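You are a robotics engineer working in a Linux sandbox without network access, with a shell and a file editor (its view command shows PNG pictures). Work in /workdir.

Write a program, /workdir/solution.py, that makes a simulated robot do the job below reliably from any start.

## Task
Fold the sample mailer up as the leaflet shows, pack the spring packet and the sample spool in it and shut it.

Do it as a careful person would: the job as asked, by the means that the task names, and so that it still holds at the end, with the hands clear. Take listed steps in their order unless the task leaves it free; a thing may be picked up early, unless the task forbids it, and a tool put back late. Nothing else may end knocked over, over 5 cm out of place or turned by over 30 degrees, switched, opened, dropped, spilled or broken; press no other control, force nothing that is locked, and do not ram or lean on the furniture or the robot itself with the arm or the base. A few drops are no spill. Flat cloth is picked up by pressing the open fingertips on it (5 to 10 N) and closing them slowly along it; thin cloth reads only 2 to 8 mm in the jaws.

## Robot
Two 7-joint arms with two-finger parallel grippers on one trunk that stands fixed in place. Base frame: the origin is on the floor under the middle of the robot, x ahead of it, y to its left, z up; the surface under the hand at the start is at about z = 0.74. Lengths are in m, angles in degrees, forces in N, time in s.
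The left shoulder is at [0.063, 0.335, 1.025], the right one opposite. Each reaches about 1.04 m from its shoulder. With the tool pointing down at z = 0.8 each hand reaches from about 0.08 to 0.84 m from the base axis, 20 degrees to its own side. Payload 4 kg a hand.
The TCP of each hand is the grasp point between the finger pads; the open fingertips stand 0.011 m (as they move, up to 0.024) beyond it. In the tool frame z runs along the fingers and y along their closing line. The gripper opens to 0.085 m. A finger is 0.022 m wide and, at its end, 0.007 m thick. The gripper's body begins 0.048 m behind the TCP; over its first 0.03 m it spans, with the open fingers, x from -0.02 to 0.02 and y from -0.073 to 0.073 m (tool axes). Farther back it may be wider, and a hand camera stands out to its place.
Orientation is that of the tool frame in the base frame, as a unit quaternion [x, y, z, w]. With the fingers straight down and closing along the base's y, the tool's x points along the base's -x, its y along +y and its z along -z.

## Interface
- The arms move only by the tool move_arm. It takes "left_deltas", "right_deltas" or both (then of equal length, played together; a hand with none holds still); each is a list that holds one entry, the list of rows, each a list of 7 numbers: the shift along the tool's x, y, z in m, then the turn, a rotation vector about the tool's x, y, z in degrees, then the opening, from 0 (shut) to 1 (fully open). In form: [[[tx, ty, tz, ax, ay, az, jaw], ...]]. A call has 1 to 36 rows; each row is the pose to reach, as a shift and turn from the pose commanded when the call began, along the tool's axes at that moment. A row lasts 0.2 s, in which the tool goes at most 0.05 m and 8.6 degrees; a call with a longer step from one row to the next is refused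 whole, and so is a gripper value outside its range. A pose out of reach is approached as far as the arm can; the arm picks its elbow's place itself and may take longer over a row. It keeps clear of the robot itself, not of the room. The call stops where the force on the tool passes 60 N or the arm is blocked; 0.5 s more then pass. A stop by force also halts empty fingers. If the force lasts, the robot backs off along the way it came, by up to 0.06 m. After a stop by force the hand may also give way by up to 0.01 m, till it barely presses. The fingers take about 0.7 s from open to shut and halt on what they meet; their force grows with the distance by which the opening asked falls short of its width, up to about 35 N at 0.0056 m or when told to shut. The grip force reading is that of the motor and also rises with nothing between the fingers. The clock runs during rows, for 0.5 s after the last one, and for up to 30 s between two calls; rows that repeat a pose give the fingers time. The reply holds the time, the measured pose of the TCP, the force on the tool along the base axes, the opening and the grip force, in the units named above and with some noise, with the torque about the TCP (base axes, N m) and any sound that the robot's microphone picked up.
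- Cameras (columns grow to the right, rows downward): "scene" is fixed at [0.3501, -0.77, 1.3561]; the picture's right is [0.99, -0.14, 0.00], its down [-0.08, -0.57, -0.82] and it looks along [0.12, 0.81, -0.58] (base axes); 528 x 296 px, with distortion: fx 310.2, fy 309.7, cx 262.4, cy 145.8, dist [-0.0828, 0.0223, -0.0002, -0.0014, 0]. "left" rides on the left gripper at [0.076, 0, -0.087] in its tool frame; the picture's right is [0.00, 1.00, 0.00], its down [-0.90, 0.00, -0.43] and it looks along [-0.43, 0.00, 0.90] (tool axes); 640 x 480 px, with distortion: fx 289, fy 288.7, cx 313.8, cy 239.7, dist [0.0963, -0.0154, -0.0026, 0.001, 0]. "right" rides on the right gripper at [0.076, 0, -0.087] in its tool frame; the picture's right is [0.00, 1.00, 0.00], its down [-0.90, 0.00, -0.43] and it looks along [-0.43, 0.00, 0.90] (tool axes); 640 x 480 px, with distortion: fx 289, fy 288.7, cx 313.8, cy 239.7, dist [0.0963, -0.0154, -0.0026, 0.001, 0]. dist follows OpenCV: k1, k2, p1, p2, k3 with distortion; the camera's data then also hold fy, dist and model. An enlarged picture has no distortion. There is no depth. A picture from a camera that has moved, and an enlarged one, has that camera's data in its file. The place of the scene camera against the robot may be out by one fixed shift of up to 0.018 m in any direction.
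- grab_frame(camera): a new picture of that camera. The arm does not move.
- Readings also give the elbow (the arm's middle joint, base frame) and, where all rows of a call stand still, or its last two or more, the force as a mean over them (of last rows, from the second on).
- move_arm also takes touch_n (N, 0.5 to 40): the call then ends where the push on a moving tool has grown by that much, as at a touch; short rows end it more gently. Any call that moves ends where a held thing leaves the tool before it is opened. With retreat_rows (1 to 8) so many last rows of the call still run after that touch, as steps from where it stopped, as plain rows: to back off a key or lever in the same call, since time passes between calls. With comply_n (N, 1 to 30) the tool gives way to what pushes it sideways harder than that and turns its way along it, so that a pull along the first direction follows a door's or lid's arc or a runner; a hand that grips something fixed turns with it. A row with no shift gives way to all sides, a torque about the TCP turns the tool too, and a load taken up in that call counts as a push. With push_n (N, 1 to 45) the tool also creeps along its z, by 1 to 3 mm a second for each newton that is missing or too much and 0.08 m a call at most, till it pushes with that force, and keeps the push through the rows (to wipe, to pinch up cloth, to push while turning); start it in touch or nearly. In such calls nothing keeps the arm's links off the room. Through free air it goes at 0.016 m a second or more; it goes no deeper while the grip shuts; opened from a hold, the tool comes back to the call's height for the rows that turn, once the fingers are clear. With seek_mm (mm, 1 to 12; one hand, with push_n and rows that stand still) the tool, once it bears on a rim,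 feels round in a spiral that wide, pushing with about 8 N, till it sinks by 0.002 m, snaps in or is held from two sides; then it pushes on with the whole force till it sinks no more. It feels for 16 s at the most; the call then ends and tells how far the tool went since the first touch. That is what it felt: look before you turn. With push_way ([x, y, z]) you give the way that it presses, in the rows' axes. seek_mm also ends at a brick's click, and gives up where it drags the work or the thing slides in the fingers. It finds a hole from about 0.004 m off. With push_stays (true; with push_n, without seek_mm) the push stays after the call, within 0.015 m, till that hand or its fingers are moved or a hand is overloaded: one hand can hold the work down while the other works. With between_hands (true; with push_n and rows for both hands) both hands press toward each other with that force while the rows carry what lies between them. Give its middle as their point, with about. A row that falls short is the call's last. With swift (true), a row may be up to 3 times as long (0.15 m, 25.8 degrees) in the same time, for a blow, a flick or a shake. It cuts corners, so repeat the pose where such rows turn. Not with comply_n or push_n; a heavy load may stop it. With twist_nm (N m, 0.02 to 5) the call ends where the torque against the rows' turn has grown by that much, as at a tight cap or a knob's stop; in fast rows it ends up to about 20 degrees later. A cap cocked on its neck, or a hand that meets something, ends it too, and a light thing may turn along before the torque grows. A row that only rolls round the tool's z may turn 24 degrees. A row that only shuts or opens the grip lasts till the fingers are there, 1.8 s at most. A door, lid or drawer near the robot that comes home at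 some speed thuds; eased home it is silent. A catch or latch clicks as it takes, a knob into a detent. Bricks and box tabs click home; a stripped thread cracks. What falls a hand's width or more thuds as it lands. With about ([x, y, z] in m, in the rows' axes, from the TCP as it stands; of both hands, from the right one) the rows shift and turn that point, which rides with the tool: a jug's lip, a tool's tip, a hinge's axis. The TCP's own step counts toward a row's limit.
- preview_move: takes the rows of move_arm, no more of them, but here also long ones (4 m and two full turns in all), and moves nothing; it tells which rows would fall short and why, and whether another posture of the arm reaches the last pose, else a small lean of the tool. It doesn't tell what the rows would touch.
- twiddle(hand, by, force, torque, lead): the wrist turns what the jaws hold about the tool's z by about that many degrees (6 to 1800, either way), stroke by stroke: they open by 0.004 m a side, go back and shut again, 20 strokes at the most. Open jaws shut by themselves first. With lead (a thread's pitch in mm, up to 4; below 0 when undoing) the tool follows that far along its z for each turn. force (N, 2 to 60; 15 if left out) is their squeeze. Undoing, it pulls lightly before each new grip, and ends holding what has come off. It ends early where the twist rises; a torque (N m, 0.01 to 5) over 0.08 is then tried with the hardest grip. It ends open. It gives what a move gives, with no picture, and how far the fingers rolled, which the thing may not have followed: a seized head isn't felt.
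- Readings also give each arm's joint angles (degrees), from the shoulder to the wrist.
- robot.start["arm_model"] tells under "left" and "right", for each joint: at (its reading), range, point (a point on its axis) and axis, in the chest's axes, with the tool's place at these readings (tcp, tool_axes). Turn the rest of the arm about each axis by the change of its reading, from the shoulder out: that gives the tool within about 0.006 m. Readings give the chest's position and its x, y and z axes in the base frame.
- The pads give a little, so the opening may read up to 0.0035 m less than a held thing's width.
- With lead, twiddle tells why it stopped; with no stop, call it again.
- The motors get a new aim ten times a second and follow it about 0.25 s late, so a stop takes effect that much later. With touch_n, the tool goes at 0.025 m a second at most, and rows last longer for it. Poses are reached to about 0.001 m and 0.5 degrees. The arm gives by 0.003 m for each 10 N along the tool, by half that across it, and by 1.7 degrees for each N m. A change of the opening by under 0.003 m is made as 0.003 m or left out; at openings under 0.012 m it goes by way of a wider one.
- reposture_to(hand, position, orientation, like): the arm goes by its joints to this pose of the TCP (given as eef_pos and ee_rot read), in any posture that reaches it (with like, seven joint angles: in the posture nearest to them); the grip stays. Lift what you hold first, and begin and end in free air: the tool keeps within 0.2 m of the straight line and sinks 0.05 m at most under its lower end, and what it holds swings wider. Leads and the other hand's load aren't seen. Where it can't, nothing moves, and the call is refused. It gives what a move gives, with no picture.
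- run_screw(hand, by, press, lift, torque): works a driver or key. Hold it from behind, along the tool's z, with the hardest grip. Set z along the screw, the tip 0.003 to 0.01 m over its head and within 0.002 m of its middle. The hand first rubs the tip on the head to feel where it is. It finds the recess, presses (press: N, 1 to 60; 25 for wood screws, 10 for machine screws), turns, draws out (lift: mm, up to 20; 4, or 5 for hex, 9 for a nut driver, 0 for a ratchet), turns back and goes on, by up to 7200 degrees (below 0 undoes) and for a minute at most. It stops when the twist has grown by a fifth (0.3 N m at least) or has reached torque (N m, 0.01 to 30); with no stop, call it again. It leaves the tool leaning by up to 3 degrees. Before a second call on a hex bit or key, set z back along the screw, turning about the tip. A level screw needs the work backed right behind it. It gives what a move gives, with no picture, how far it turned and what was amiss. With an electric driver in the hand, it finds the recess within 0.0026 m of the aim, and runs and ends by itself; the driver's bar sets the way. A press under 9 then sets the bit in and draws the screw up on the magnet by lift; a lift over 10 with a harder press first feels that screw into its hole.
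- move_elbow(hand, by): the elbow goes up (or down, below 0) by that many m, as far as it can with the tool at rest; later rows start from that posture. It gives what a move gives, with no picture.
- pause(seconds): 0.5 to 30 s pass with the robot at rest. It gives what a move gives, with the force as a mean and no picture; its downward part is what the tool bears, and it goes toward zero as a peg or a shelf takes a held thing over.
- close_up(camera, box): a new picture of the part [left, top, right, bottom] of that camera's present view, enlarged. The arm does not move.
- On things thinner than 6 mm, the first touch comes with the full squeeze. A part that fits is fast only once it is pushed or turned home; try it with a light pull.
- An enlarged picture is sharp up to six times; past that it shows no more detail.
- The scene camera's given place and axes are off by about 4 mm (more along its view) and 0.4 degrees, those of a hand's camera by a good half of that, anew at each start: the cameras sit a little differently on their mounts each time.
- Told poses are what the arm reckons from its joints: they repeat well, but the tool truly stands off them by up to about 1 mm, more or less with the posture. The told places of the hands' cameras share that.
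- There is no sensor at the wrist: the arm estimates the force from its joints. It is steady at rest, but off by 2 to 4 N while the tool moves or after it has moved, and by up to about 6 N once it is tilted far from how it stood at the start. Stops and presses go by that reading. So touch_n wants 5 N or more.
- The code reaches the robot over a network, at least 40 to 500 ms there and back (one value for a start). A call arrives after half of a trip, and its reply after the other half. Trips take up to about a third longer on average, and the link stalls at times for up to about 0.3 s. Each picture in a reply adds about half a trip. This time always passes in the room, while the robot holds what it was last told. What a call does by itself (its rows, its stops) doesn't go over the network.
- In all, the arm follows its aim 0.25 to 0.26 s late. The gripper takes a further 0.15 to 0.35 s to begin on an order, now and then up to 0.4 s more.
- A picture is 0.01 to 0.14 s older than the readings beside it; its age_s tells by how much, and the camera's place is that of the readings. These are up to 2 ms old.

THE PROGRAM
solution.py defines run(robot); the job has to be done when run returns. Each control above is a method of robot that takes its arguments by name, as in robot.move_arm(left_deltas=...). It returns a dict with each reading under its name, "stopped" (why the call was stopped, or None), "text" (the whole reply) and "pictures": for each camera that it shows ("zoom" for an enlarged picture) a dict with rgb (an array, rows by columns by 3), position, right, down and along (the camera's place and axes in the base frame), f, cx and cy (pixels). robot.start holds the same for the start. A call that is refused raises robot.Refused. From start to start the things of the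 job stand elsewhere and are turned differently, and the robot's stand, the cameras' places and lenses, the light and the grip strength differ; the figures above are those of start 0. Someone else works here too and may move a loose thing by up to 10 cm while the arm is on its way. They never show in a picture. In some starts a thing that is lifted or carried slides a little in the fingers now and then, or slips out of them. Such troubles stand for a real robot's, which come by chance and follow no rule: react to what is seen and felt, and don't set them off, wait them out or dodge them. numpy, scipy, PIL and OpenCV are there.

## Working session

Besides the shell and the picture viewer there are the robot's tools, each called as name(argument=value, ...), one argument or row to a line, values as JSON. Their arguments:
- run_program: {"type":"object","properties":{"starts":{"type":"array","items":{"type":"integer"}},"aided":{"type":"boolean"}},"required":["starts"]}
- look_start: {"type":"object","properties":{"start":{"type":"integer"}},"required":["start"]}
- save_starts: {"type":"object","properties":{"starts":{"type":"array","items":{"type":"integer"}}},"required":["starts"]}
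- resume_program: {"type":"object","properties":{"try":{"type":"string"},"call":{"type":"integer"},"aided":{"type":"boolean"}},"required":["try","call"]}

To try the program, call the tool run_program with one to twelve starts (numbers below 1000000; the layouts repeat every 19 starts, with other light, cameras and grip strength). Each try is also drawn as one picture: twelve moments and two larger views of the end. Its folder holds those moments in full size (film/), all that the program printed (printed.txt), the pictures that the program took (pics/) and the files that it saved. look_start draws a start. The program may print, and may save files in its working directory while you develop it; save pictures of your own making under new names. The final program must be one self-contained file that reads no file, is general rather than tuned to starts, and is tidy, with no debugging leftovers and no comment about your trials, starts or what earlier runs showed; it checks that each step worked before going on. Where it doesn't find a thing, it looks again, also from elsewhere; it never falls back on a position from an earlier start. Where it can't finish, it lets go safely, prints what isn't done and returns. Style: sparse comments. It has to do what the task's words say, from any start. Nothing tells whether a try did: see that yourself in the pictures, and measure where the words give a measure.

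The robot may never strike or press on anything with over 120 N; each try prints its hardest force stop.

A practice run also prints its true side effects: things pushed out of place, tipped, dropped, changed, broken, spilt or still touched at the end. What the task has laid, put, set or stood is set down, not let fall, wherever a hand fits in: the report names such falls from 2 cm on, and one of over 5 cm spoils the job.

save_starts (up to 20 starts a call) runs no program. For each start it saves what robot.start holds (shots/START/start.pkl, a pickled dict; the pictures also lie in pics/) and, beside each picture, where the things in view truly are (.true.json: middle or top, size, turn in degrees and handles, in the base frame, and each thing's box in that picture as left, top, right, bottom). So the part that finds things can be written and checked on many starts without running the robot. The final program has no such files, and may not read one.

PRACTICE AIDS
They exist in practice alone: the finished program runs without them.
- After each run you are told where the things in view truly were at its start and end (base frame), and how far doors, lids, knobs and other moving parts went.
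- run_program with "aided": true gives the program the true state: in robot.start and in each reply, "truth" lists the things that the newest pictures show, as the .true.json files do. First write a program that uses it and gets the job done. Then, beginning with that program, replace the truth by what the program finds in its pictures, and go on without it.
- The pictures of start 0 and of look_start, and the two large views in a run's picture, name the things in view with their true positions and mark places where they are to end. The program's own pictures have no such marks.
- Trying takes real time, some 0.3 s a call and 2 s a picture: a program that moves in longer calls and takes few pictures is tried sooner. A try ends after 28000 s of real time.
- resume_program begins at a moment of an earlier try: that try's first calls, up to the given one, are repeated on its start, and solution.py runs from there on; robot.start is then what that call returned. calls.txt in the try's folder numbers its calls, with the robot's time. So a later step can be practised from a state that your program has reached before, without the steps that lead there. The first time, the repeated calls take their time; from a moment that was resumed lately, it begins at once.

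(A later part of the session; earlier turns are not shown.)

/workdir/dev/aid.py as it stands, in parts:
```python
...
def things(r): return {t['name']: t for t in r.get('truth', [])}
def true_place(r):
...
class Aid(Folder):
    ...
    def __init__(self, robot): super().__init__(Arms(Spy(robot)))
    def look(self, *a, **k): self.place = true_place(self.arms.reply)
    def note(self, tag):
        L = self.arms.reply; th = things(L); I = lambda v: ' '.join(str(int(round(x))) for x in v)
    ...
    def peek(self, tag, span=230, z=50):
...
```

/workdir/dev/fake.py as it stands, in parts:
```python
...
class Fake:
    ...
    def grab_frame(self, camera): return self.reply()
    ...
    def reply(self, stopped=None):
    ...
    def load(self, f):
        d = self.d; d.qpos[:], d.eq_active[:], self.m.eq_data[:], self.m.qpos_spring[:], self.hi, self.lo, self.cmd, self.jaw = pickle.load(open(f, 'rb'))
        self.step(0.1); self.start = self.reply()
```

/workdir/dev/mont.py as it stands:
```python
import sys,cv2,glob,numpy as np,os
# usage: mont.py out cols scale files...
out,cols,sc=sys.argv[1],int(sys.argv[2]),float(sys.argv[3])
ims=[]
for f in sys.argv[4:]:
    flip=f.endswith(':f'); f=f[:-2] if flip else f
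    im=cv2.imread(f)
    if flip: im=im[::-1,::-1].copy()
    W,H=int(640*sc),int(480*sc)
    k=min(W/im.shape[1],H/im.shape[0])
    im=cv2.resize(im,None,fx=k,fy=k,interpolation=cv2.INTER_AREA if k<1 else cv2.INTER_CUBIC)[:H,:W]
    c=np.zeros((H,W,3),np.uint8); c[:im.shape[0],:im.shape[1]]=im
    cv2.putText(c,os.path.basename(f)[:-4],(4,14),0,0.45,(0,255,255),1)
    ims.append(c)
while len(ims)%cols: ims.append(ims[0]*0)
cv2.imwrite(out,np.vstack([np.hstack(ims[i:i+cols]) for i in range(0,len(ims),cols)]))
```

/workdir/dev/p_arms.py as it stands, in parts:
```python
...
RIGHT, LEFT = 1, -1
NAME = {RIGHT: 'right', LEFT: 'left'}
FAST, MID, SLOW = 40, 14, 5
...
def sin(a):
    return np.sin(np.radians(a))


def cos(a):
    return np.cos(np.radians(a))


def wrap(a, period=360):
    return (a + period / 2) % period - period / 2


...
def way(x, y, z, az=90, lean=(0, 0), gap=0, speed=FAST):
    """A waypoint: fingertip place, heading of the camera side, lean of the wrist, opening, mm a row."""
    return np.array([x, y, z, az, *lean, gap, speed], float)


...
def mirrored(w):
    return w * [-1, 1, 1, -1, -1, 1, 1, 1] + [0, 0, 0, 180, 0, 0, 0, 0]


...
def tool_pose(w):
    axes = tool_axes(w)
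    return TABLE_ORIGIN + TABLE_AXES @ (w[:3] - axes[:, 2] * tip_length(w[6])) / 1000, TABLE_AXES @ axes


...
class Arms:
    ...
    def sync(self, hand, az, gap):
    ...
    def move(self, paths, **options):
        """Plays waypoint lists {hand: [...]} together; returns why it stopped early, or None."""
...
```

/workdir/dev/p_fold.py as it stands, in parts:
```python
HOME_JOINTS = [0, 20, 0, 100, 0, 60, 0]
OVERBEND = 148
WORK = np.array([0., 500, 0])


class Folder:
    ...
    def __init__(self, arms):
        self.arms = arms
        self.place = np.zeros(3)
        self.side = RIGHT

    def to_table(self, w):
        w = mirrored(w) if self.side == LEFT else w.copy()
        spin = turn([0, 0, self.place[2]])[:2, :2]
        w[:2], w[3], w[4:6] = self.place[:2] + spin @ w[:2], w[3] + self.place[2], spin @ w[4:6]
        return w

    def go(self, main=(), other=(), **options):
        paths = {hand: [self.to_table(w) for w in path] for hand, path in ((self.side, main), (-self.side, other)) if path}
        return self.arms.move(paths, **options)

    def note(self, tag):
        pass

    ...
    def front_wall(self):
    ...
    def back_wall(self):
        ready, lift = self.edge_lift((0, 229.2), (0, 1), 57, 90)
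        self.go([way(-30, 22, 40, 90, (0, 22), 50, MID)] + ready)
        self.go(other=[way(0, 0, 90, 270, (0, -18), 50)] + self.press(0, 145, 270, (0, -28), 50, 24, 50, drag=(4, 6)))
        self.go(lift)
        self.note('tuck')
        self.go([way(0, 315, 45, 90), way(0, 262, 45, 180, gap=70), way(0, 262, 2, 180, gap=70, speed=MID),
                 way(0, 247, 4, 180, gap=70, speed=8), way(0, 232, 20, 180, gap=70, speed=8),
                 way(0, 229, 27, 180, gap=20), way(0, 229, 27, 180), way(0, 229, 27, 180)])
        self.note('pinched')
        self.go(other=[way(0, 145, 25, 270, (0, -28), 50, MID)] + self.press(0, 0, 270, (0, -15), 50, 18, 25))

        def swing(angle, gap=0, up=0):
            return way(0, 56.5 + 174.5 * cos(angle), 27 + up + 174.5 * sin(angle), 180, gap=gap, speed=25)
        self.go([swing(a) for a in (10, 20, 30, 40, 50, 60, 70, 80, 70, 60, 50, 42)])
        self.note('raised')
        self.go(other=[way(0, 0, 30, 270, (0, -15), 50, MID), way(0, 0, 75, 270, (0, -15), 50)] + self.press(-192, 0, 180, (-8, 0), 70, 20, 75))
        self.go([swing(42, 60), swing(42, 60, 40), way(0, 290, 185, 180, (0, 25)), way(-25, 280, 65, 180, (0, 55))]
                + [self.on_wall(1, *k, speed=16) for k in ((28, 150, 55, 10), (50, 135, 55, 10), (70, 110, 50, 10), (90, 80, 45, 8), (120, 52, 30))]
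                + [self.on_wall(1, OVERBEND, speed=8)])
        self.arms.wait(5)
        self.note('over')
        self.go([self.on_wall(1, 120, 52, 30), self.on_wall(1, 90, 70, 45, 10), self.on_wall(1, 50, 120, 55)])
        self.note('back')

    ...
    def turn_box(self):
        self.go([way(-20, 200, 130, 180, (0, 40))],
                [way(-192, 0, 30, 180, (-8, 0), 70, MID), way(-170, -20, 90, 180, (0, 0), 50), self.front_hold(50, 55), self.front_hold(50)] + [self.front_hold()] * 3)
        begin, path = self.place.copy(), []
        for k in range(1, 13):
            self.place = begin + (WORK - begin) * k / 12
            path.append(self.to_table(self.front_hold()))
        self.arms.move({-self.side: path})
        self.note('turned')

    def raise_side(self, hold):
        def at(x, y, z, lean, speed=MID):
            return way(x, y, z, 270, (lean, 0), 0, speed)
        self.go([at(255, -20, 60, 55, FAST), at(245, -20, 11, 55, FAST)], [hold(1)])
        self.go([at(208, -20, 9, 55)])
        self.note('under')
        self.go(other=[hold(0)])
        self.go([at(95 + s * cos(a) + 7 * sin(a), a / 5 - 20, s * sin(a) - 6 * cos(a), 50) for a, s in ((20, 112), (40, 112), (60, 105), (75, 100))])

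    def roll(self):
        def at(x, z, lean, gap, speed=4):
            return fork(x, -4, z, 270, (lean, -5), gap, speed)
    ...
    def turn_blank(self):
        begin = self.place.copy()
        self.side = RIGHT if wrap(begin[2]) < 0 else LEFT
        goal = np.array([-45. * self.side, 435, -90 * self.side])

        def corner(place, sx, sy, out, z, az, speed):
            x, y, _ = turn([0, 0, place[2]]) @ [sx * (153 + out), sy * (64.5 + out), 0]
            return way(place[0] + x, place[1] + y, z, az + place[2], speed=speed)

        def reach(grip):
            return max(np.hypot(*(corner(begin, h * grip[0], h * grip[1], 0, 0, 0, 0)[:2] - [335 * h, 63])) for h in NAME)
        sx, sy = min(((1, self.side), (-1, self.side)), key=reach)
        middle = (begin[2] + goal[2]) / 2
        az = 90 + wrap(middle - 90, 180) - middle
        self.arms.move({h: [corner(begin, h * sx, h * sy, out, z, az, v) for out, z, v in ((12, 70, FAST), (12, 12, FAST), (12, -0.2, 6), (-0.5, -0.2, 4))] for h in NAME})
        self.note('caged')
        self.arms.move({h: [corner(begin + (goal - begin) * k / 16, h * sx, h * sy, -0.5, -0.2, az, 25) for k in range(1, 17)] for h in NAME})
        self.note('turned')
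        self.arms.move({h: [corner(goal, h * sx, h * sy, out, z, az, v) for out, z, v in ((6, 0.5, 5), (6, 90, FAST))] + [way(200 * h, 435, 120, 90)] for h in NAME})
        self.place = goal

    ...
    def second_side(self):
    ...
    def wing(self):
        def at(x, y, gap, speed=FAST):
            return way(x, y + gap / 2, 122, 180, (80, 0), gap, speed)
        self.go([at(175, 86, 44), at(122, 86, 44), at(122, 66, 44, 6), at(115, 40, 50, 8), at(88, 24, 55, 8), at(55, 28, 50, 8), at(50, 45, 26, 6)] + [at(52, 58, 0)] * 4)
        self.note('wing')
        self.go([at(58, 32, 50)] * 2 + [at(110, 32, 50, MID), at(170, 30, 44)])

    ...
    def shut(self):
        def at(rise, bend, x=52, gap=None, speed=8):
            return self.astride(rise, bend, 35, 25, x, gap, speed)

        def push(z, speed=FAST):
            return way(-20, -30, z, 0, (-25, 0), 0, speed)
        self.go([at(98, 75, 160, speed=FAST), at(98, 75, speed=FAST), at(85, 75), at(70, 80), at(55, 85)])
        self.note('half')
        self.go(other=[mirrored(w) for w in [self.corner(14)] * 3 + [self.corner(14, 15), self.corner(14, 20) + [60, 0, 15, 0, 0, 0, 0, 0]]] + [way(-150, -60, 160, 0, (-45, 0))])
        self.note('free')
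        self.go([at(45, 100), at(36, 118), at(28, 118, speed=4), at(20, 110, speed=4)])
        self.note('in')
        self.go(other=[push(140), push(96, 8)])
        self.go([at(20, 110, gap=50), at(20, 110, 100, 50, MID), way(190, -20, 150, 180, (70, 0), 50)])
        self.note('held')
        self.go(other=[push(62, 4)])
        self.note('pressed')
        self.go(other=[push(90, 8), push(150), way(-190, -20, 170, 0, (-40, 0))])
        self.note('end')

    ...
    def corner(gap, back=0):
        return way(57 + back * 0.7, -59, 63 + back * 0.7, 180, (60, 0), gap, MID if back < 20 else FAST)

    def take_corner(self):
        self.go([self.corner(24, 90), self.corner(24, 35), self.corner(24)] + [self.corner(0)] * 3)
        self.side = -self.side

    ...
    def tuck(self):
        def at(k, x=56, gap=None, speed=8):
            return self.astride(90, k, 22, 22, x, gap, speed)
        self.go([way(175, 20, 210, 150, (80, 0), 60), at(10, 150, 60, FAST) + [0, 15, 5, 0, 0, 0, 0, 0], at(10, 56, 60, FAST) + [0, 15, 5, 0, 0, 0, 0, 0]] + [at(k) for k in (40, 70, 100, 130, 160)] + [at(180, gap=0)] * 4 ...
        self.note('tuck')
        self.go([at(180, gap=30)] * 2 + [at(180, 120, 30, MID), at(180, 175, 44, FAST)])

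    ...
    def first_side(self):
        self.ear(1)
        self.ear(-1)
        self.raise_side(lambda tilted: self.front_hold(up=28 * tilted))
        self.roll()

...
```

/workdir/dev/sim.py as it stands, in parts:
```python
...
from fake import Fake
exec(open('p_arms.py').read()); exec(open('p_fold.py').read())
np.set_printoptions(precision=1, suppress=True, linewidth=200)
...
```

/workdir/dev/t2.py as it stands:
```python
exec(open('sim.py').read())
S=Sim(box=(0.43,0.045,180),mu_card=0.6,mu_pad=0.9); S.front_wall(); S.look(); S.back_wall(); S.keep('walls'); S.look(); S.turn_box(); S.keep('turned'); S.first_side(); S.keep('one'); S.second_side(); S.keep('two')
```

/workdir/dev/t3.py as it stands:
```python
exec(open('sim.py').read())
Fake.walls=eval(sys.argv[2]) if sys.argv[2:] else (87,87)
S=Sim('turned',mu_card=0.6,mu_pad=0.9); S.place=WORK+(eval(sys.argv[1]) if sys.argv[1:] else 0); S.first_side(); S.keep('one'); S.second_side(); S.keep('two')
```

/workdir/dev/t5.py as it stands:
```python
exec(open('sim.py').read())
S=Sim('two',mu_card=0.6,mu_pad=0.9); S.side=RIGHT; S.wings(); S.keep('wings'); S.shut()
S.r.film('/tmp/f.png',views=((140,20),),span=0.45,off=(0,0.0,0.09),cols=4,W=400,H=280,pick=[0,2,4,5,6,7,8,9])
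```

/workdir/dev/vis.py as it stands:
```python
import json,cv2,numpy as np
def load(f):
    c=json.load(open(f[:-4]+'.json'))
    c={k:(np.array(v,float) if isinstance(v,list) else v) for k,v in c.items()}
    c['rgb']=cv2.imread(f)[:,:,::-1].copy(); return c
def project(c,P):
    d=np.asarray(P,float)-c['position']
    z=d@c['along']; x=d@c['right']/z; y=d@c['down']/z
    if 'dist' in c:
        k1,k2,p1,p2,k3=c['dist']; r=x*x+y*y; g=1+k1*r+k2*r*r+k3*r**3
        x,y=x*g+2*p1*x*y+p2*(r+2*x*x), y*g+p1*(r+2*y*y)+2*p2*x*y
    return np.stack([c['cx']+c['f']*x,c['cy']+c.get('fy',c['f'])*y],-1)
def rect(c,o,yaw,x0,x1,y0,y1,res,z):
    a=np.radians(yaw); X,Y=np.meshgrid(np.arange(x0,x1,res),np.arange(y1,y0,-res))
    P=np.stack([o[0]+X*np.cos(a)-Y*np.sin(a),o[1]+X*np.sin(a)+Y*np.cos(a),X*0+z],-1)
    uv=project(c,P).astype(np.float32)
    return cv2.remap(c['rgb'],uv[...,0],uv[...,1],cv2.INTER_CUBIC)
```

```bash
cd /workdir/dev; python3 - <<'EOF'
import json,glob,numpy as np
for s in range(19):
    th={}
    for f in glob.glob(f'../shots/{s}/pics/*.true.json')+glob.glob(f'../shots/{s}/*.true.json'):
        d=json.load(open(f)); d=d if isinstance(d,list) else d.get('things',d)
        for t in d: th[t['name']]=t
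    if s==0: print(list(th)); print(th['spring packet']); print(th['sample spool'])
    T=lambda p:(round(-p[1]*1000),round(p[0]*1000))
    print(s,*[(n[-6:],T(t.get('centre') or t.get('top')),t.get('yaw'),[round(1000*v) for v in t['size']] if n!='sample mailer' else '') for n,t in th.items() if not n.startswith('sample mailer ')])
EOF
python3 mont.py /tmp/m.png 3 0.8 ../shots/{2,7,17}/pics/000_scene.png ../shots/{2,7,17}/pics/000_right.png
```

```text
['sample mailer', 'spring packet', 'sample mailer inside', 'sample spool', 'sample mailer left lid wing', 'sample mailer right front ear', 'sample mailer left back ear', 'sample mailer lid', 'sample mailer front wall', 'sample mailer tuck flap', 'sample mailer back wall', 'sample mailer left outer wall', 'sample mailer left wall top', 'sample mailer left inner wall', 'sample mailer right outer wall', 'sample mailer left front ear']
{'name': 'spring packet', 'centre': [0.429, -0.32, 0.749], 'size': [0.07, 0.042, 0.018], 'yaw': 64.0, 'tilt': 0, 'foot_top_z': [0.74, 0.758]}
{'name': 'sample spool', 'centre': [0.4, 0.337, 0.749], 'size': [0.052, 0.052, 0.018], 'yaw': -89.0, 'tilt': 0, 'foot_top_z': [0.74, 0.758], 'box': [301, -6, 361, 55]}
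0 ('mailer', (-60, 497), 152.0, '') ('packet', (320, 429), 64.0, [70, 42, 18]) (' spool', (-337, 400), -89.0, [52, 52, 18])
1 ('mailer', (47, 507), -88.0, '') ('packet', (285, 376), 62.0, [70, 42, 18]) (' spool', (-328, 579), -118.0, [52, 52, 18])
2 ('mailer', (114, 361), -79.0, '') ('packet', (376, 561), 77.0, [70, 42, 18]) (' spool', (-118, 584), -2.0, [52, 52, 18])
3 ('mailer', (118, 478), -81.0, '') ('packet', (458, 577), 23.0, [70, 42, 18]) (' spool', (-240, 600), -131.0, [52, 52, 18])
4 ('mailer', (-30, 505), -40.0, '') ('packet', (325, 452), -122.0, [70, 42, 18]) (' spool', (-268, 467), -47.0, [52, 52, 18])
5 ('mailer', (-87, 534), -46.0, '') ('packet', (292, 685), -98.0, [70, 42, 18]) (' spool', (-423, 635), 23.0, [52, 52, 18])
6 ('mailer', (-37, 553), 109.0, '') ('packet', (276, 394), 112.0, [70, 42, 18]) (' spool', (-221, 344), 160.0, [52, 52, 18])
7 ('mailer', (-38, 414), -64.0, '') ('packet', (260, 317), -143.0, [70, 42, 18]) (' spool', (-263, 594), 148.0, [52, 52, 18])
8 ('mailer', (-54, 449), 169.0, '') ('packet', (384, 514), -97.0, [70, 42, 18]) (' spool', (-213, 596), 16.0, [52, 52, 18]) ('eaflet', (138, 807), -108.0, [420, 193, 265])
9 ('mailer', (87, 615), 114.0, '') ('packet', (356, 459), -21.0, [70, 42, 18]) (' spool', (-83, 446), -117.0, [52, 52, 18])
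10 ('mailer', (78, 541), 5.0, '') ('packet', (301, 475), 180.0, [70, 42, 18]) (' spool', (-301, 587), 80.0, [52, 52, 18])
11 ('mailer', (24, 596), 118.0, '') ('packet', (338, 553), -8.0, [70, 42, 18]) (' spool', (-311, 513), -1.0, [52, 52, 18])
12 ('mailer', (39, 528), 148.0, '') ('packet', (348, 513), 62.0, [70, 42, 18]) (' spool', (-304, 392), 57.0, [52, 52, 18])
13 ('mailer', (48, 447), -114.0, '') ('packet', (306, 605), 171.0, [70, 42, 18]) (' spool', (-389, 520), 150.0, [52, 52, 18])
14 ('mailer', (17, 425), -141.0, '') ('packet', (345, 355), -41.0, [70, 42, 18]) (' spool', (-179, 527), -70.0, [52, 52, 18])
15 ('mailer', (39, 563), 152.0, '') ('packet', (279, 698), -155.0, [70, 42, 18]) (' spool', (-434, 678), -48.0, [52, 52, 18])
16 ('mailer', (-63, 523), -95.0, '') ('packet', (360, 529), -106.0, [70, 42, 18]) (' spool', (-317, 418), 176.0, [52, 52, 18])
17 ('mailer', (-39, 588), 169.0, '') ('packet', (233, 689), -4.0, [70, 42, 18]) (' spool', (-236, 466), 41.0, [52, 52, 18])
18 ('mailer', (-1, 528), 154.0, '') ('packet', (351, 454), -59.0, [70, 42, 18]) (' spool', (-381, 415), 142.0, [52, 52, 18])
```

View /tmp/m.png

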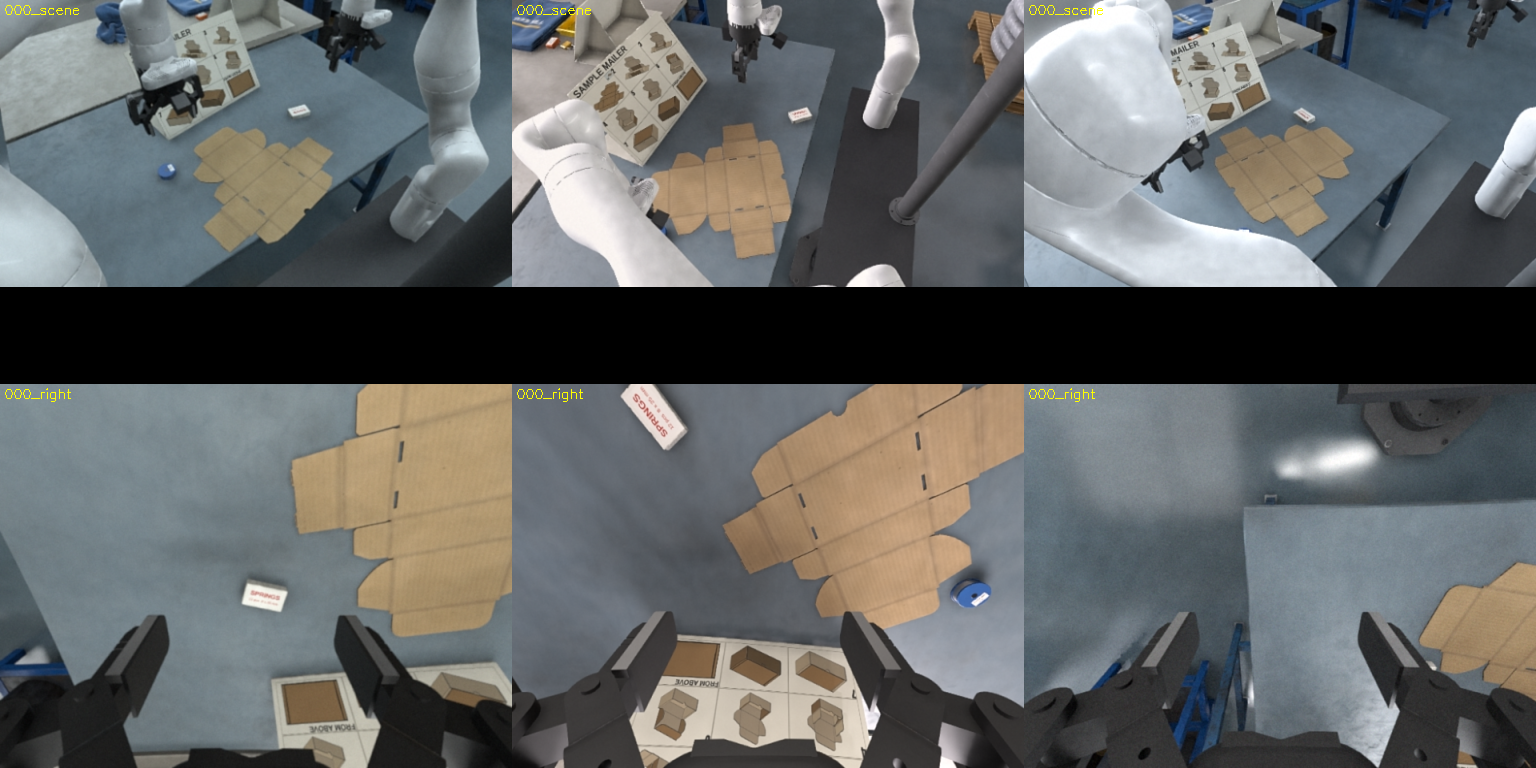

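```bash
cd /workdir/dev; python3 - <<'EOF'
from vis import *
ims=[]
for s in range(19):
    acc=np.zeros((100,200,3),np.uint8)
    for cam in ('scene','left','right'):
        c=load(f'../shots/{s}/pics/000_{cam}.png')
        r=rect(c,(0,0),-90,-0.8,0.7999,0.1001,0.9,0.008,0.74)
        m=r.max(2)>45
        acc[m]=r[m]
    acc=cv2.resize(acc[:,:,::-1],None,fx=1.5,fy=1.5)
    for x in (-420,420): cv2.circle(acc,(int((x+800)/8*1.5),int((900-500)/8*1.5)),7,(0,0,255),1)
    cv2.putText(acc,str(s),(2,12),0,.45,(0,255,255),1); acc[-1]=acc[:,-1]=255; ims.append(acc)
ims.append(ims[0]*0)
cv2.imwrite('/tmp/m.png',np.vstack([np.hstack(ims[i:i+5]) for i in range(0,20,5)]))
EOF
```

```text
(no output)
```

View /tmp/m.png

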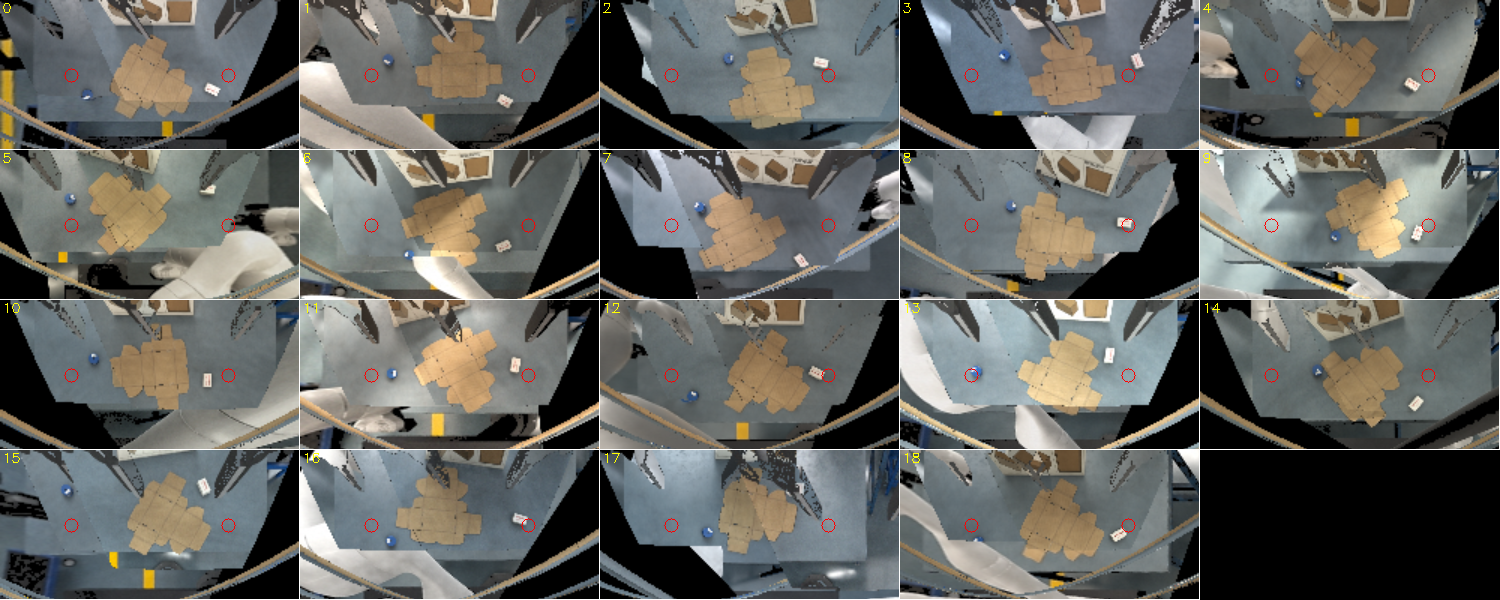

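```bash
cd /workdir/dev
python3 ed.py p_fold.py <<'EOF'
    def home(self, hand):
        position, axes = tool_pose(way(250 * hand, 450, 330, 90, (0, -15), 85))
        self.arms.reply = self.arms.robot.reposture_to(
            hand=NAME[hand], position=position.tolist(), orientation=Rot.from_matrix(axes).as_quat().tolist(), like=HOME_JOINTS)
        self.arms.sync(hand, 90, self.arms.at[hand][6])

    def survey(self):
        self.arms.move({h: [way(180 * h, 450, 330, 90, (0, -15), 85)] for h in NAME})
        self.look(LEFT, RIGHT)

    def survey_sideways(self):
        self.arms.move({h: [np.r_[self.arms.at[h][:2], 240, self.arms.at[h][3:7], FAST], way(140 * h, 435, 280, 90 - 90 * h, (0, 0), 85)] for h in NAME})
        self.look(LEFT, RIGHT)

    def pick(self, item, az, lean):
        x, y, heading = self.items[item]
        hand = RIGHT if x > 0 else LEFT
        az = 90 + (az - 90) * hand
        self.arms.move({hand: [way(x - 25 * cos(az), y - 25 * sin(az), 120, az, gap=85)]})
        self.look(hand)
        x, y, heading = self.items[item]
        az += wrap(heading - az, 180) if item == PACKET else 0

        def at(z, gap, speed=FAST):
            return way(x, y, z, az, (lean * cos(az), lean * sin(az)), gap, speed)
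        self.arms.move({hand: [at(45, 80), at(4 + lean / 5, 80, MID)] + [at(4 + lean / 5, WIDTH[item] - 6)] * 3})
        self.note('picked')
        return hand

    def park(self, item):
        hand = self.pick(item, 90, 0)

        def at(z, gap, speed=FAST):
            return way(450 * hand, 500, z, gap=gap, speed=speed)
        grip = self.arms.at[hand][6]
        self.arms.move({hand: [self.arms.at[hand] + [0, 0, 12, 0, 0, 0, 0, 0], at(16, grip, 25), at(4, grip, SLOW)]})
        self.arms.move({hand: [at(4, 80)] * 3 + [at(100, 80)]})

    def pack(self, item):
        self.side = hand = self.pick(item, 270, 10)
        grip = self.arms.at[hand][6]
        x = 59 - WIDTH[item] / 2

        def at(z, gap, speed=MID):
            return way(x - z / 6, 6, z, 270, (-11, -10), gap, speed)
        self.arms.move({hand: [self.arms.at[hand] + [0, 0, 10, 0, 0, 0, 0, 0], self.to_table(way(190, 0, 16, 270, (0, -10), grip, 25))]})
        self.go([way(175, 0, 80, 270, (0, -10), grip, 25), at(80, grip, 25), at(25, grip), at(13, grip, SLOW)])
        self.note('lowered')
        self.go([at(12, WIDTH[item] + 9)] * 4 + [at(90, WIDTH[item] + 9), way(200, -30, 130, 270, (10, -10), 85)])

    def view(self):
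        self.go([way(190, -30, 190, 270, (20, -5), 85)])
        self.look(self.side)

    def wings(self):
        self.take_corner()
        self.tuck()
        self.wing()
        self.take_corner()
        self.note('one wing')
        self.go([self.corner(24)] * 3 + [self.corner(24, 90), way(190, 0, 122, 180, (80, 0), 44)])
        self.wing()

    def leave_walls(self):
        path = [way(86, -8, 10, 270, (0, -5), 26)] * 3 + [way(86, -15, 90, 270, (0, -5), 26), way(170, -30, 190, 270, (20, -5), 85)]
        self.go(path, [mirrored(w) for w in path])
EOF
python3 - <<'EOF'
s=open('p_fold.py').read()
s=s.replace("OVERBEND = 148\n","OVERBEND = 148\nPACKET, SPOOL = 'spring packet', 'sample spool'\nWIDTH = {PACKET: 42, SPOOL: 52}\n")
s=s.replace("        self.side = RIGHT\n\n","        self.side = RIGHT\n        self.items = {}\n\n",1)
s=s.replace("(6, 90, FAST))] + [way(200 * h, 435, 120, 90)] for h in NAME})","(6, 90, FAST))] + [way(200 * h, 435, 160, 90 - 45 * h)] for h in NAME})")
s=s.replace("""        self.go([way(-30, 22, 40, 90, (0, 22), 50, MID)] + ready)
        self.go(other=[way(0, 0, 90, 270, (0, -18), 50)] + self.press""","""        self.go(ready)
        self.go(other=[way(0, 60, 110, 270, (0, -18), 50)] + self.press""")
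s=s.replace("""        self.go([way(-20, 200, 130, 180, (0, 40))],
                [way(-192, 0, 30, 180, (-8, 0), 70, MID), way(-170, -20, 90, 180, (0, 0), 50), self.front_hold""","""        self.go([way(0, 300, 250, 180, (0, 40))],
                [self.front_hold""")
open('p_fold.py','w').write(s)
s=open('aid.py').read()
s=s.replace("    def look(self, *a, **k): self.place = true_place(self.arms.reply)\n","""    count = 0
    def look(self, *hands):
        th = things(self.arms.reply); pics = []
        for h in hands:
            r = self.arms.robot.grab_frame(camera=NAME[h]); th.update(things(r)); pics.append(r['pictures'][NAME[h]])
        self.arms.reply['truth'] = list(th.values()); guess = self.place.copy()
        if 'sample mailer' in th: self.place = true_place(self.arms.reply)
        for n in WIDTH:
            if n in th: self.items[n] = (-1000 * th[n]['centre'][1], 1000 * th[n]['centre'][0], th[n]['yaw'] + 90)
        if hands:
            import pickle
            Aid.count += 1; pickle.dump(dict(pics=pics, truth=th, guess=guess, place=self.place, hands=hands, reply={k: v for k, v in self.arms.reply.items() if k != 'pictures'}), open('look_%02d.pkl' % Aid.count, 'wb'))
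""")
open('aid.py','w').write(s)
EOF
cat > e10.py <<'EOF'
def run(robot):
    S = Aid(robot)
    try:
        S.home(LEFT); S.home(RIGHT); S.survey(); S.note('start')
        S.park(PACKET); S.park(SPOOL); S.survey()
        S.turn_blank(); S.note('free'); S.survey_sideways()
        S.front_wall(); S.survey_sideways(); S.back_wall(); S.survey_sideways(); S.note('walls')
        S.turn_box(); S.first_side(); S.second_side(); S.leave_walls(); S.note('two'); S.look(LEFT, RIGHT)
        S.pack(SPOOL); S.pack(PACKET); S.look(LEFT, RIGHT); S.note('packed')
        S.wings(); S.peek('wings', 230, 90)
        S.shut(); S.peek('shut'); S.survey()
    except Failed as e: print(e)
    print('...' + '\n' * 2500 + '.')
EOF
cat p_arms.py p_fold.py aid.py e10.py > ../solution.py; sed -n '/def turn_box/,/^$/p' p_fold.py
```

```text
    def turn_box(self):
        self.go([way(0, 300, 250, 180, (0, 40))],
                [self.front_hold(50, 55), self.front_hold(50)] + [self.front_hold()] * 3)
        begin, path = self.place.copy(), []
        for k in range(1, 13):
            self.place = begin + (WORK - begin) * k / 12
            path.append(self.to_table(self.front_hold()))
        self.arms.move({-self.side: path})
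        self.note('turned')
```

```bash
cd /workdir/dev; python3 - <<'EOF'
s=open('p_fold.py').read()
s=s.replace("((20, 112), (40, 112), (60, 105), (75, 100))])\n","((20, 112), (40, 112), (60, 105), (75, 100))])\n        self.note('raised')\n        self.look(self.side)\n")
s=s.replace("self.go([way(190, -30, 190, 270, (20, -5), 85)])","self.go([way(170, 30, 240, 180, (40, 0), 85), way(100, 20, 250, 180, (25, 0), 85)])")
s=s.replace("self.go([at(98, 75, 160, speed=FAST), at(98, 75, speed=FAST)","self.go([way(170, 30, 240, 180, (50, 0), 60), at(98, 75, 160, speed=FAST), at(98, 75, speed=FAST)")
s=s.replace("[at(180, gap=0)] * 4)","[at(180, gap=0)] * 14)")
open('p_fold.py','w').write(s)
EOF
sed -i "s/S.wings(); S.peek/S.wings(); S.view(); S.peek/" e10.py; cat p_arms.py p_fold.py aid.py e10.py > ../solution.py; python3 -m pyflakes ../solution.py 2>/dev/null
```

```text
(no output)
```

run_program(
  starts=[2,9,13],
  aided=true,
)

```text
start 2: the program ran to its end; ended at 221 s after 71 calls; force stops 0; side effects: sm box front is still touched; sm box left side is still touched; sm box left inner is still touched; picture: runs/033_start2/film.png
truly, at the start (base frame, m): sample mailer middle [0.361, -0.114, 0.741], turned -79.0 degrees; spring packet middle [0.561, -0.376, 0.749], turned 77.0 degrees; sample mailer inside top [0.365, -0.113, 0.743], turned -79.0 degrees; sample spool middle [0.584, 0.118, 0.749], turned -2.0 degrees; sample mailer right inner wall middle [0.398, -0.305, 0.741], turned to 0.0 degrees (shut 90.0, open 0.0); sample mailer right wall top middle [0.391, -0.271, 0.741], turned to 0.0 degrees (shut 90.0, open 0.0); sample mailer right outer wall middle [0.385, -0.237, 0.741], turned to -0.0 degrees (shut 90.0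, open 0.0); sample mailer left back ear middle [0.424, 0.015, 0.741], turned to 0.0 degrees (shut 90.0, open 0.0); sample mailer left lid wing middle [0.512, 0.022, 0.741], turned to 0.0 degrees (shut 90.0, open 0.0); sample mailer right back ear middle [0.468, -0.21, 0.741], turned to 0.0 degrees (shut 90.0, open 0.0); sample mailer left inner wall middle [0.324, 0.076, 0.741], turned to 0.0 degrees (shut 90.0, open 0.0); sample mailer left wall top middle [0.33, 0.043, 0.741], turned to 0.0 degrees (shut 90.0, open 0.0); sample mailer right front ear middle [0.298, -0.243, 0.741], turned to -0.0 degrees (shut 90.0, open 0.0); sample mailer left outer wall middle [0.337, 0.009, 0.741], turned to -0.0 degrees (shut 90.0, open 0.0); sample mailer back wall middle [0.447, -0.097, 0.741], turned to -0.0 degrees (shut 90.0, open 0.0); sample mailer lid middle [0.532, -0.081, 0.741], turned to -0.0 degrees (shut 90.0, open 0.0)
truly, at the end (base frame, m): sample mailer middle [0.499, -0.001, 0.742], turned -90.0 degrees; spring packet middle [0.501, -0.451, 0.749], turned 0.0 degrees; sample mailer inside top [0.503, -0.001, 0.744], turned -90.0 degrees; sample mailer left outer wall middle [0.499, 0.093, 0.773], turned to 90.4 degrees (shut 90.0, open 0.0); sample mailer left inner wall middle [0.499, 0.086, 0.777], turned to 119.9 degrees (shut 90.0, open 0.0); sample mailer left front ear middle [0.467, 0.089, 0.773], turned to 90.0 degrees (shut 90.0, open 0.0); sample mailer left wall top middle [0.499, 0.089, 0.806], turned to 59.2 degrees (shut 90.0, open 0.0); sample mailer left back ear middle [0.535, 0.089, 0.775], turned to 90.0 degrees (shut 90.0, open 0.0); sample mailer front wall middle [0.441, 0.0, 0.773], turned to 87.5 degrees (shut 90.0, open 0.0);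 sample mailer right front ear middle [0.437, -0.115, 0.773], turned to -8.3 degrees (shut 90.0, open 0.0); sample mailer right outer wall middle [0.499, -0.126, 0.743], turned to 0.6 degrees (shut 90.0, open 0.0); sample mailer back wall middle [0.56, -0.001, 0.773], turned to 81.8 degrees (shut 90.0, open 0.0); sample mailer left lid wing middle [0.573, 0.105, 0.859], turned to 0.2 degrees (shut 90.0, open 0.0); sample mailer right wall top middle [0.499, -0.161, 0.744], turned to -0.1 degrees (shut 90.0, open 0.0); sample mailer right back ear middle [0.56, -0.116, 0.773], turned to -0.8 degrees (shut 90.0, open 0.0); sample mailer lid middle [0.573, 0.0, 0.859], turned to -0.1 degrees (shut 90.0, open 0.0)
truly, parts that move: sample mailer right inner wall turns from 90 (shut) to 0 (open) degrees: 0 at the start, 0 to 0.9 on the way, 0.1 at the end; sample mailer right wall top turns from 90 (shut) to 0 (open) degrees: 0 at the start, -0.2 to 0.3 on the way, -0.1 at the end; sample mailer right outer wall turns from 90 (shut) to 0 (open) degrees: -0 at the start, -1.4 to 2.3 on the way, 0.6 at the end; sample mailer left back ear turns from 90 (shut) to 0 (open) degrees: 0 at the start, -9.2 to 164.3 on the way, 90 at the end; sample mailer left lid wing turns from 90 (shut) to 0 (open) degrees: 0 at the start, 0 to 0.2 on the way, 0.2 at the end; sample mailer right back ear turns from 90 (shut) to 0 (open) degrees: 0 at the start, -9.2 to 0.1 on the way, -0.8 at the end; sample mailer left inner wall turns from 90 (shut) to 0 (open) degrees: 0 at the start, 0 to 123 on the way, 119.9 at the end; sample mailer left wall top turns from 90 (shut) to 0 (open) degrees: 0 at the start, 0 to 60.2 on the way, 59.2 at the end



































































































































































































































































































































































































































































































































































































































































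






























































































































































































































































































































































































































































































































































































































































































































































































































































































































































































































































































































































































































































































































































































































































































































































































































































































































































































































































































































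.

start 9: the program ran to its end; ended at 223 s after 70 calls; force stops 0; side effects: sm box front is still touched; sm box right side is still touched; sm box right inner is still touched; picture: runs/033_start9/film.png
truly, at the start (base frame, m): sample mailer middle [0.615, -0.087, 0.741], turned 114.0 degrees; spring packet middle [0.459, -0.356, 0.749], turned -21.0 degrees; sample mailer inside top [0.611, -0.089, 0.743], turned 114.0 degrees; sample spool middle [0.446, 0.083, 0.749], turned -117.0 degrees; sample mailer left lid wing middle [0.497, -0.254, 0.741], turned to 0.0 degrees (shut 90.0, open 0.0); sample mailer left back ear middle [0.582, -0.227, 0.741], turned to 0.0 degrees (shut 90.0, open 0.0); sample mailer left inner wall middle [0.693, -0.265, 0.741], turned to 0.0 degrees (shut 90.0, open 0.0); sample mailer left wall top middle [0.679, -0.233, 0.741], turned to 0.0 degrees (shut 90.0, open 0.0); sample mailer left outer wall middle [0.665, -0.201, 0.741], turned to -0.0 degrees (shut 90.0, open 0.0); sample mailer lid middle [0.455, -0.158, 0.741], turned to -0.0 degrees (shut 90.0, open 0.0); sample mailer tuck flap middle [0.379, -0.191, 0.741], turned to -0.0 degrees (shut 90.0, open 0.0); sample mailer back wall middle [0.534, -0.123, 0.741], turned to -0.0 degrees (shut 90.0, open 0.0); sample mailer right inner wall middle [0.536, 0.09, 0.741], turned to 0.0 degrees (shut 90.0, open 0.0); sample mailer right wall top middle [0.55, 0.059, 0.741], turned to 0.0 degrees (shut 90.0, open 0.0); sample mailer right back ear middle [0.489, -0.017, 0.741], turned to 0.0 degrees (shut 90.0, open 0.0); sample mailer right outer wall middle [0.564, 0.027, 0.741], turned to -0.0 degrees (shut 90.0, open 0.0)
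truly, at the end (base frame, m): sample mailer middle [0.497, 0.0, 0.742], turned -90.0 degrees; spring packet middle [0.5, -0.449, 0.749], turned 0.0 degrees; sample mailer inside top [0.501, 0.0, 0.743], turned -90.0 degrees; sample spool middle [0.499, 0.451, 0.749], turned -117.0 degrees; sample mailer right inner wall middle [0.496, -0.085, 0.777], turned to 119.8 degrees (shut 90.0, open 0.0); sample mailer right outer wall middle [0.496, -0.093, 0.773], turned to 90.4 degrees (shut 90.0, open 0.0); sample mailer right front ear middle [0.463, -0.089, 0.773], turned to 90.0 degrees (shut 90.0, open 0.0); sample mailer right wall top middle [0.496, -0.089, 0.806], turned to 57.6 degrees (shut 90.0, open 0.0); sample mailer right back ear middle [0.532, -0.09, 0.775], turned to 89.9 degrees (shut 90.0, open 0.0); sample mailer front wall middle [0.439, 0.001, 0.773], turned to 87.4 degrees (shut 90.0, open 0.0); sample mailer left front ear middle [0.436, 0.115, 0.772], turned to -8.8 degrees (shut 90.0, open 0.0); sample mailer left outer wall middle [0.497, 0.125, 0.742], turned to 0.6 degrees (shut 90.0, open 0.0); sample mailer back wall middle [0.558, 0.0, 0.773], turned to 81.8 degrees (shut 90.0, open 0.0); sample mailer right lid wing middle [0.569, -0.105, 0.859], turned to 0.2 degrees (shut 90.0, open 0.0); sample mailer left wall top middle [0.498, 0.16, 0.742], turned to -0.1 degrees (shut 90.0, open 0.0); sample mailer left back ear middle [0.558, 0.115, 0.771], turned to -0.8 degrees (shut 90.0, open 0.0)
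truly, parts that move: sample mailer left lid wing turns from 90 (shut) to 0 (open) degrees: 0 at the start, 0 to 0.2 on the way, 0.2 at the end; sample mailer left back ear turns from 90 (shut) to 0 (open) degrees: 0 at the start, -10.5 to 0.1 on the way, -0.8 at the end; sample mailer left inner wall turns from 90 (shut) to 0 (open) degrees: 0 at the start, 0 to 0.8 on the way, 0.2 at the end; sample mailer left wall top turns from 90 (shut) to 0 (open) degrees: 0 at the start, -0.2 to 0.1 on the way, -0.1 at the end; sample mailer left outer wall turns from 90 (shut) to 0 (open) degrees: -0 at the start, -1.1 to 2.3 on the way, 0.6 at the end; sample mailer lid turns from 90 (shut) to 0 (open) degrees: -0 at the start, -0 to 3.9 on the way, 0.1 at the end; sample mailer tuck flap turns from 90 (shut) to 0 (open) degrees: -0 at the start, -0 to 90.2 on the way, 38.6 at the end; sample mailer back wall turns from 90 (shut) to 0 (open) degrees: -0 at the start, -0.1 to 141.2 on the way, 81.8 at the end





































































































































































































































































































































































































































































































































































































































































































































































































































































































































































































































































































































































































































































































































































































































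




























































































































































































































































































































































































































































































































































































































































































































































































































































































































































































































































































































































.

start 13: the program ran to its end; ended at 240 s after 70 calls; force stops 0; side effects: sm box front is still touched; sm box right side is still touched; sm box right inner is still touched; picture: runs/033_start13/film.png
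truly, at the start (base frame, m): sample mailer middle [0.447, -0.048, 0.741], turned -114.0 degrees; spring packet middle [0.605, -0.306, 0.749], turned 171.0 degrees; sample mailer inside top [0.451, -0.05, 0.743], turned -114.0 degrees; sample spool middle [0.52, 0.389, 0.749], turned 150.0 degrees; sample mailer right back ear middle [0.479, -0.188, 0.741], turned to 0.0 degrees (shut 90.0, open 0.0); sample mailer left inner wall middle [0.526, 0.129, 0.741], turned to 0.0 degrees (shut 90.0, open 0.0); sample mailer right lid wing middle [0.563, -0.216, 0.741], turned to 0.0 degrees (shut 90.0, open 0.0); sample mailer left wall top middle [0.512, 0.098, 0.741], turned to 0.0 degrees (shut 90.0, open 0.0); sample mailer right outer wall middle [0.396, -0.162, 0.741], turned to -0.0 degrees (shut 90.0, open 0.0); sample mailer right wall top middle [0.382, -0.194, 0.741], turned to 0.0 degrees (shut 90.0, open 0.0); sample mailer left front ear middle [0.415, 0.092, 0.741], turned to -0.0 degrees (shut 90.0, open 0.0); sample mailer left outer wall middle [0.498, 0.066, 0.741], turned to -0.0 degrees (shut 90.0, open 0.0); sample mailer right inner wall middle [0.368, -0.225, 0.741], turned to 0.0 degrees (shut 90.0, open 0.0); sample mailer back wall middle [0.527, -0.084, 0.741], turned to -0.0 degrees (shut 90.0, open 0.0); sample mailer lid middle [0.606, -0.119, 0.741], turned to -0.0 degrees (shut 90.0, open 0.0); sample mailer tuck flap middle [0.682, -0.153, 0.741], turned to -0.0 degrees (shut 90.0, open 0.0)
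truly, at the end (base frame, m): sample mailer middle [0.5, 0.0, 0.742], turned -90.0 degrees; spring packet middle [0.5, -0.451, 0.749], turned 180.0 degrees; sample mailer inside top [0.504, 0.0, 0.743], turned -90.0 degrees; sample mailer right outer wall middle [0.5, -0.093, 0.773], turned to 90.4 degrees (shut 90.0, open 0.0); sample mailer right inner wall middle [0.5, -0.086, 0.777], turned to 119.8 degrees (shut 90.0, open 0.0); sample mailer right front ear middle [0.467, -0.09, 0.773], turned to 90.0 degrees (shut 90.0, open 0.0); sample mailer right wall top middle [0.5, -0.09, 0.806], turned to 58.0 degrees (shut 90.0, open 0.0); sample mailer right back ear middle [0.536, -0.09, 0.775], turned to 89.9 degrees (shut 90.0, open 0.0); sample mailer front wall middle [0.442, 0.0, 0.773], turned to 87.4 degrees (shut 90.0, open 0.0); sample mailer left front ear middle [0.438, 0.114, 0.772], turned to -9.4 degrees (shut 90.0, open 0.0); sample mailer left outer wall middle [0.5, 0.125, 0.742], turned to 0.6 degrees (shut 90.0, open 0.0); sample mailer back wall middle [0.561, 0.0, 0.773], turned to 81.8 degrees (shut 90.0, open 0.0); sample mailer right lid wing middle [0.573, -0.105, 0.859], turned to 0.3 degrees (shut 90.0, open 0.0); sample mailer left wall top middle [0.5, 0.16, 0.743], turned to -0.1 degrees (shut 90.0, open 0.0); sample mailer left back ear middle [0.561, 0.115, 0.772], turned to -0.8 degrees (shut 90.0, open 0.0); sample mailer lid middle [0.573, 0.0, 0.858], turned to -0.1 degrees (shut 90.0, open 0.0)
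truly, parts that move: sample mailer right back ear turns from 90 (shut) to 0 (open) degrees: 0 at the start, -8.6 to 159.9 on the way, 89.9 at the end; sample mailer left inner wall turns from 90 (shut) to 0 (open) degrees: 0 at the start, 0 to 0.5 on the way, 0.1 at the end; sample mailer right lid wing turns from 90 (shut) to 0 (open) degrees: 0 at the start, 0 to 0.3 on the way, 0.3 at the end; sample mailer left wall top turns from 90 (shut) to 0 (open) degrees: 0 at the start, -0.2 to 0.2 on the way, -0.1 at the end; sample mailer right outer wall turns from 90 (shut) to 0 (open) degrees: -0 at the start, -0 to 90.5 on the way, 90.4 at the end; sample mailer right wall top turns from 90 (shut) to 0 (open) degrees: 0 at the start, 0 to 60.5 on the way, 58 at the end; sample mailer left front ear turns from 90 (shut) to 0 (open) degrees: -0 at the start, -23.4 to -0 on the way, -9.4 at the end; sample mailer left outer wall turns from 90 (shut) to 0 (open) degrees: -0 at the start, -0.9 to 2.3 on the way, 0.6 at the end















































































































































































































































































































































































































































































































































































































































































































































































































































































































































































































































































































































































































































































































































































































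


















































































































































































































































































































































































































































































































































































































































































































































































































































































































































































































































































































































































.
```

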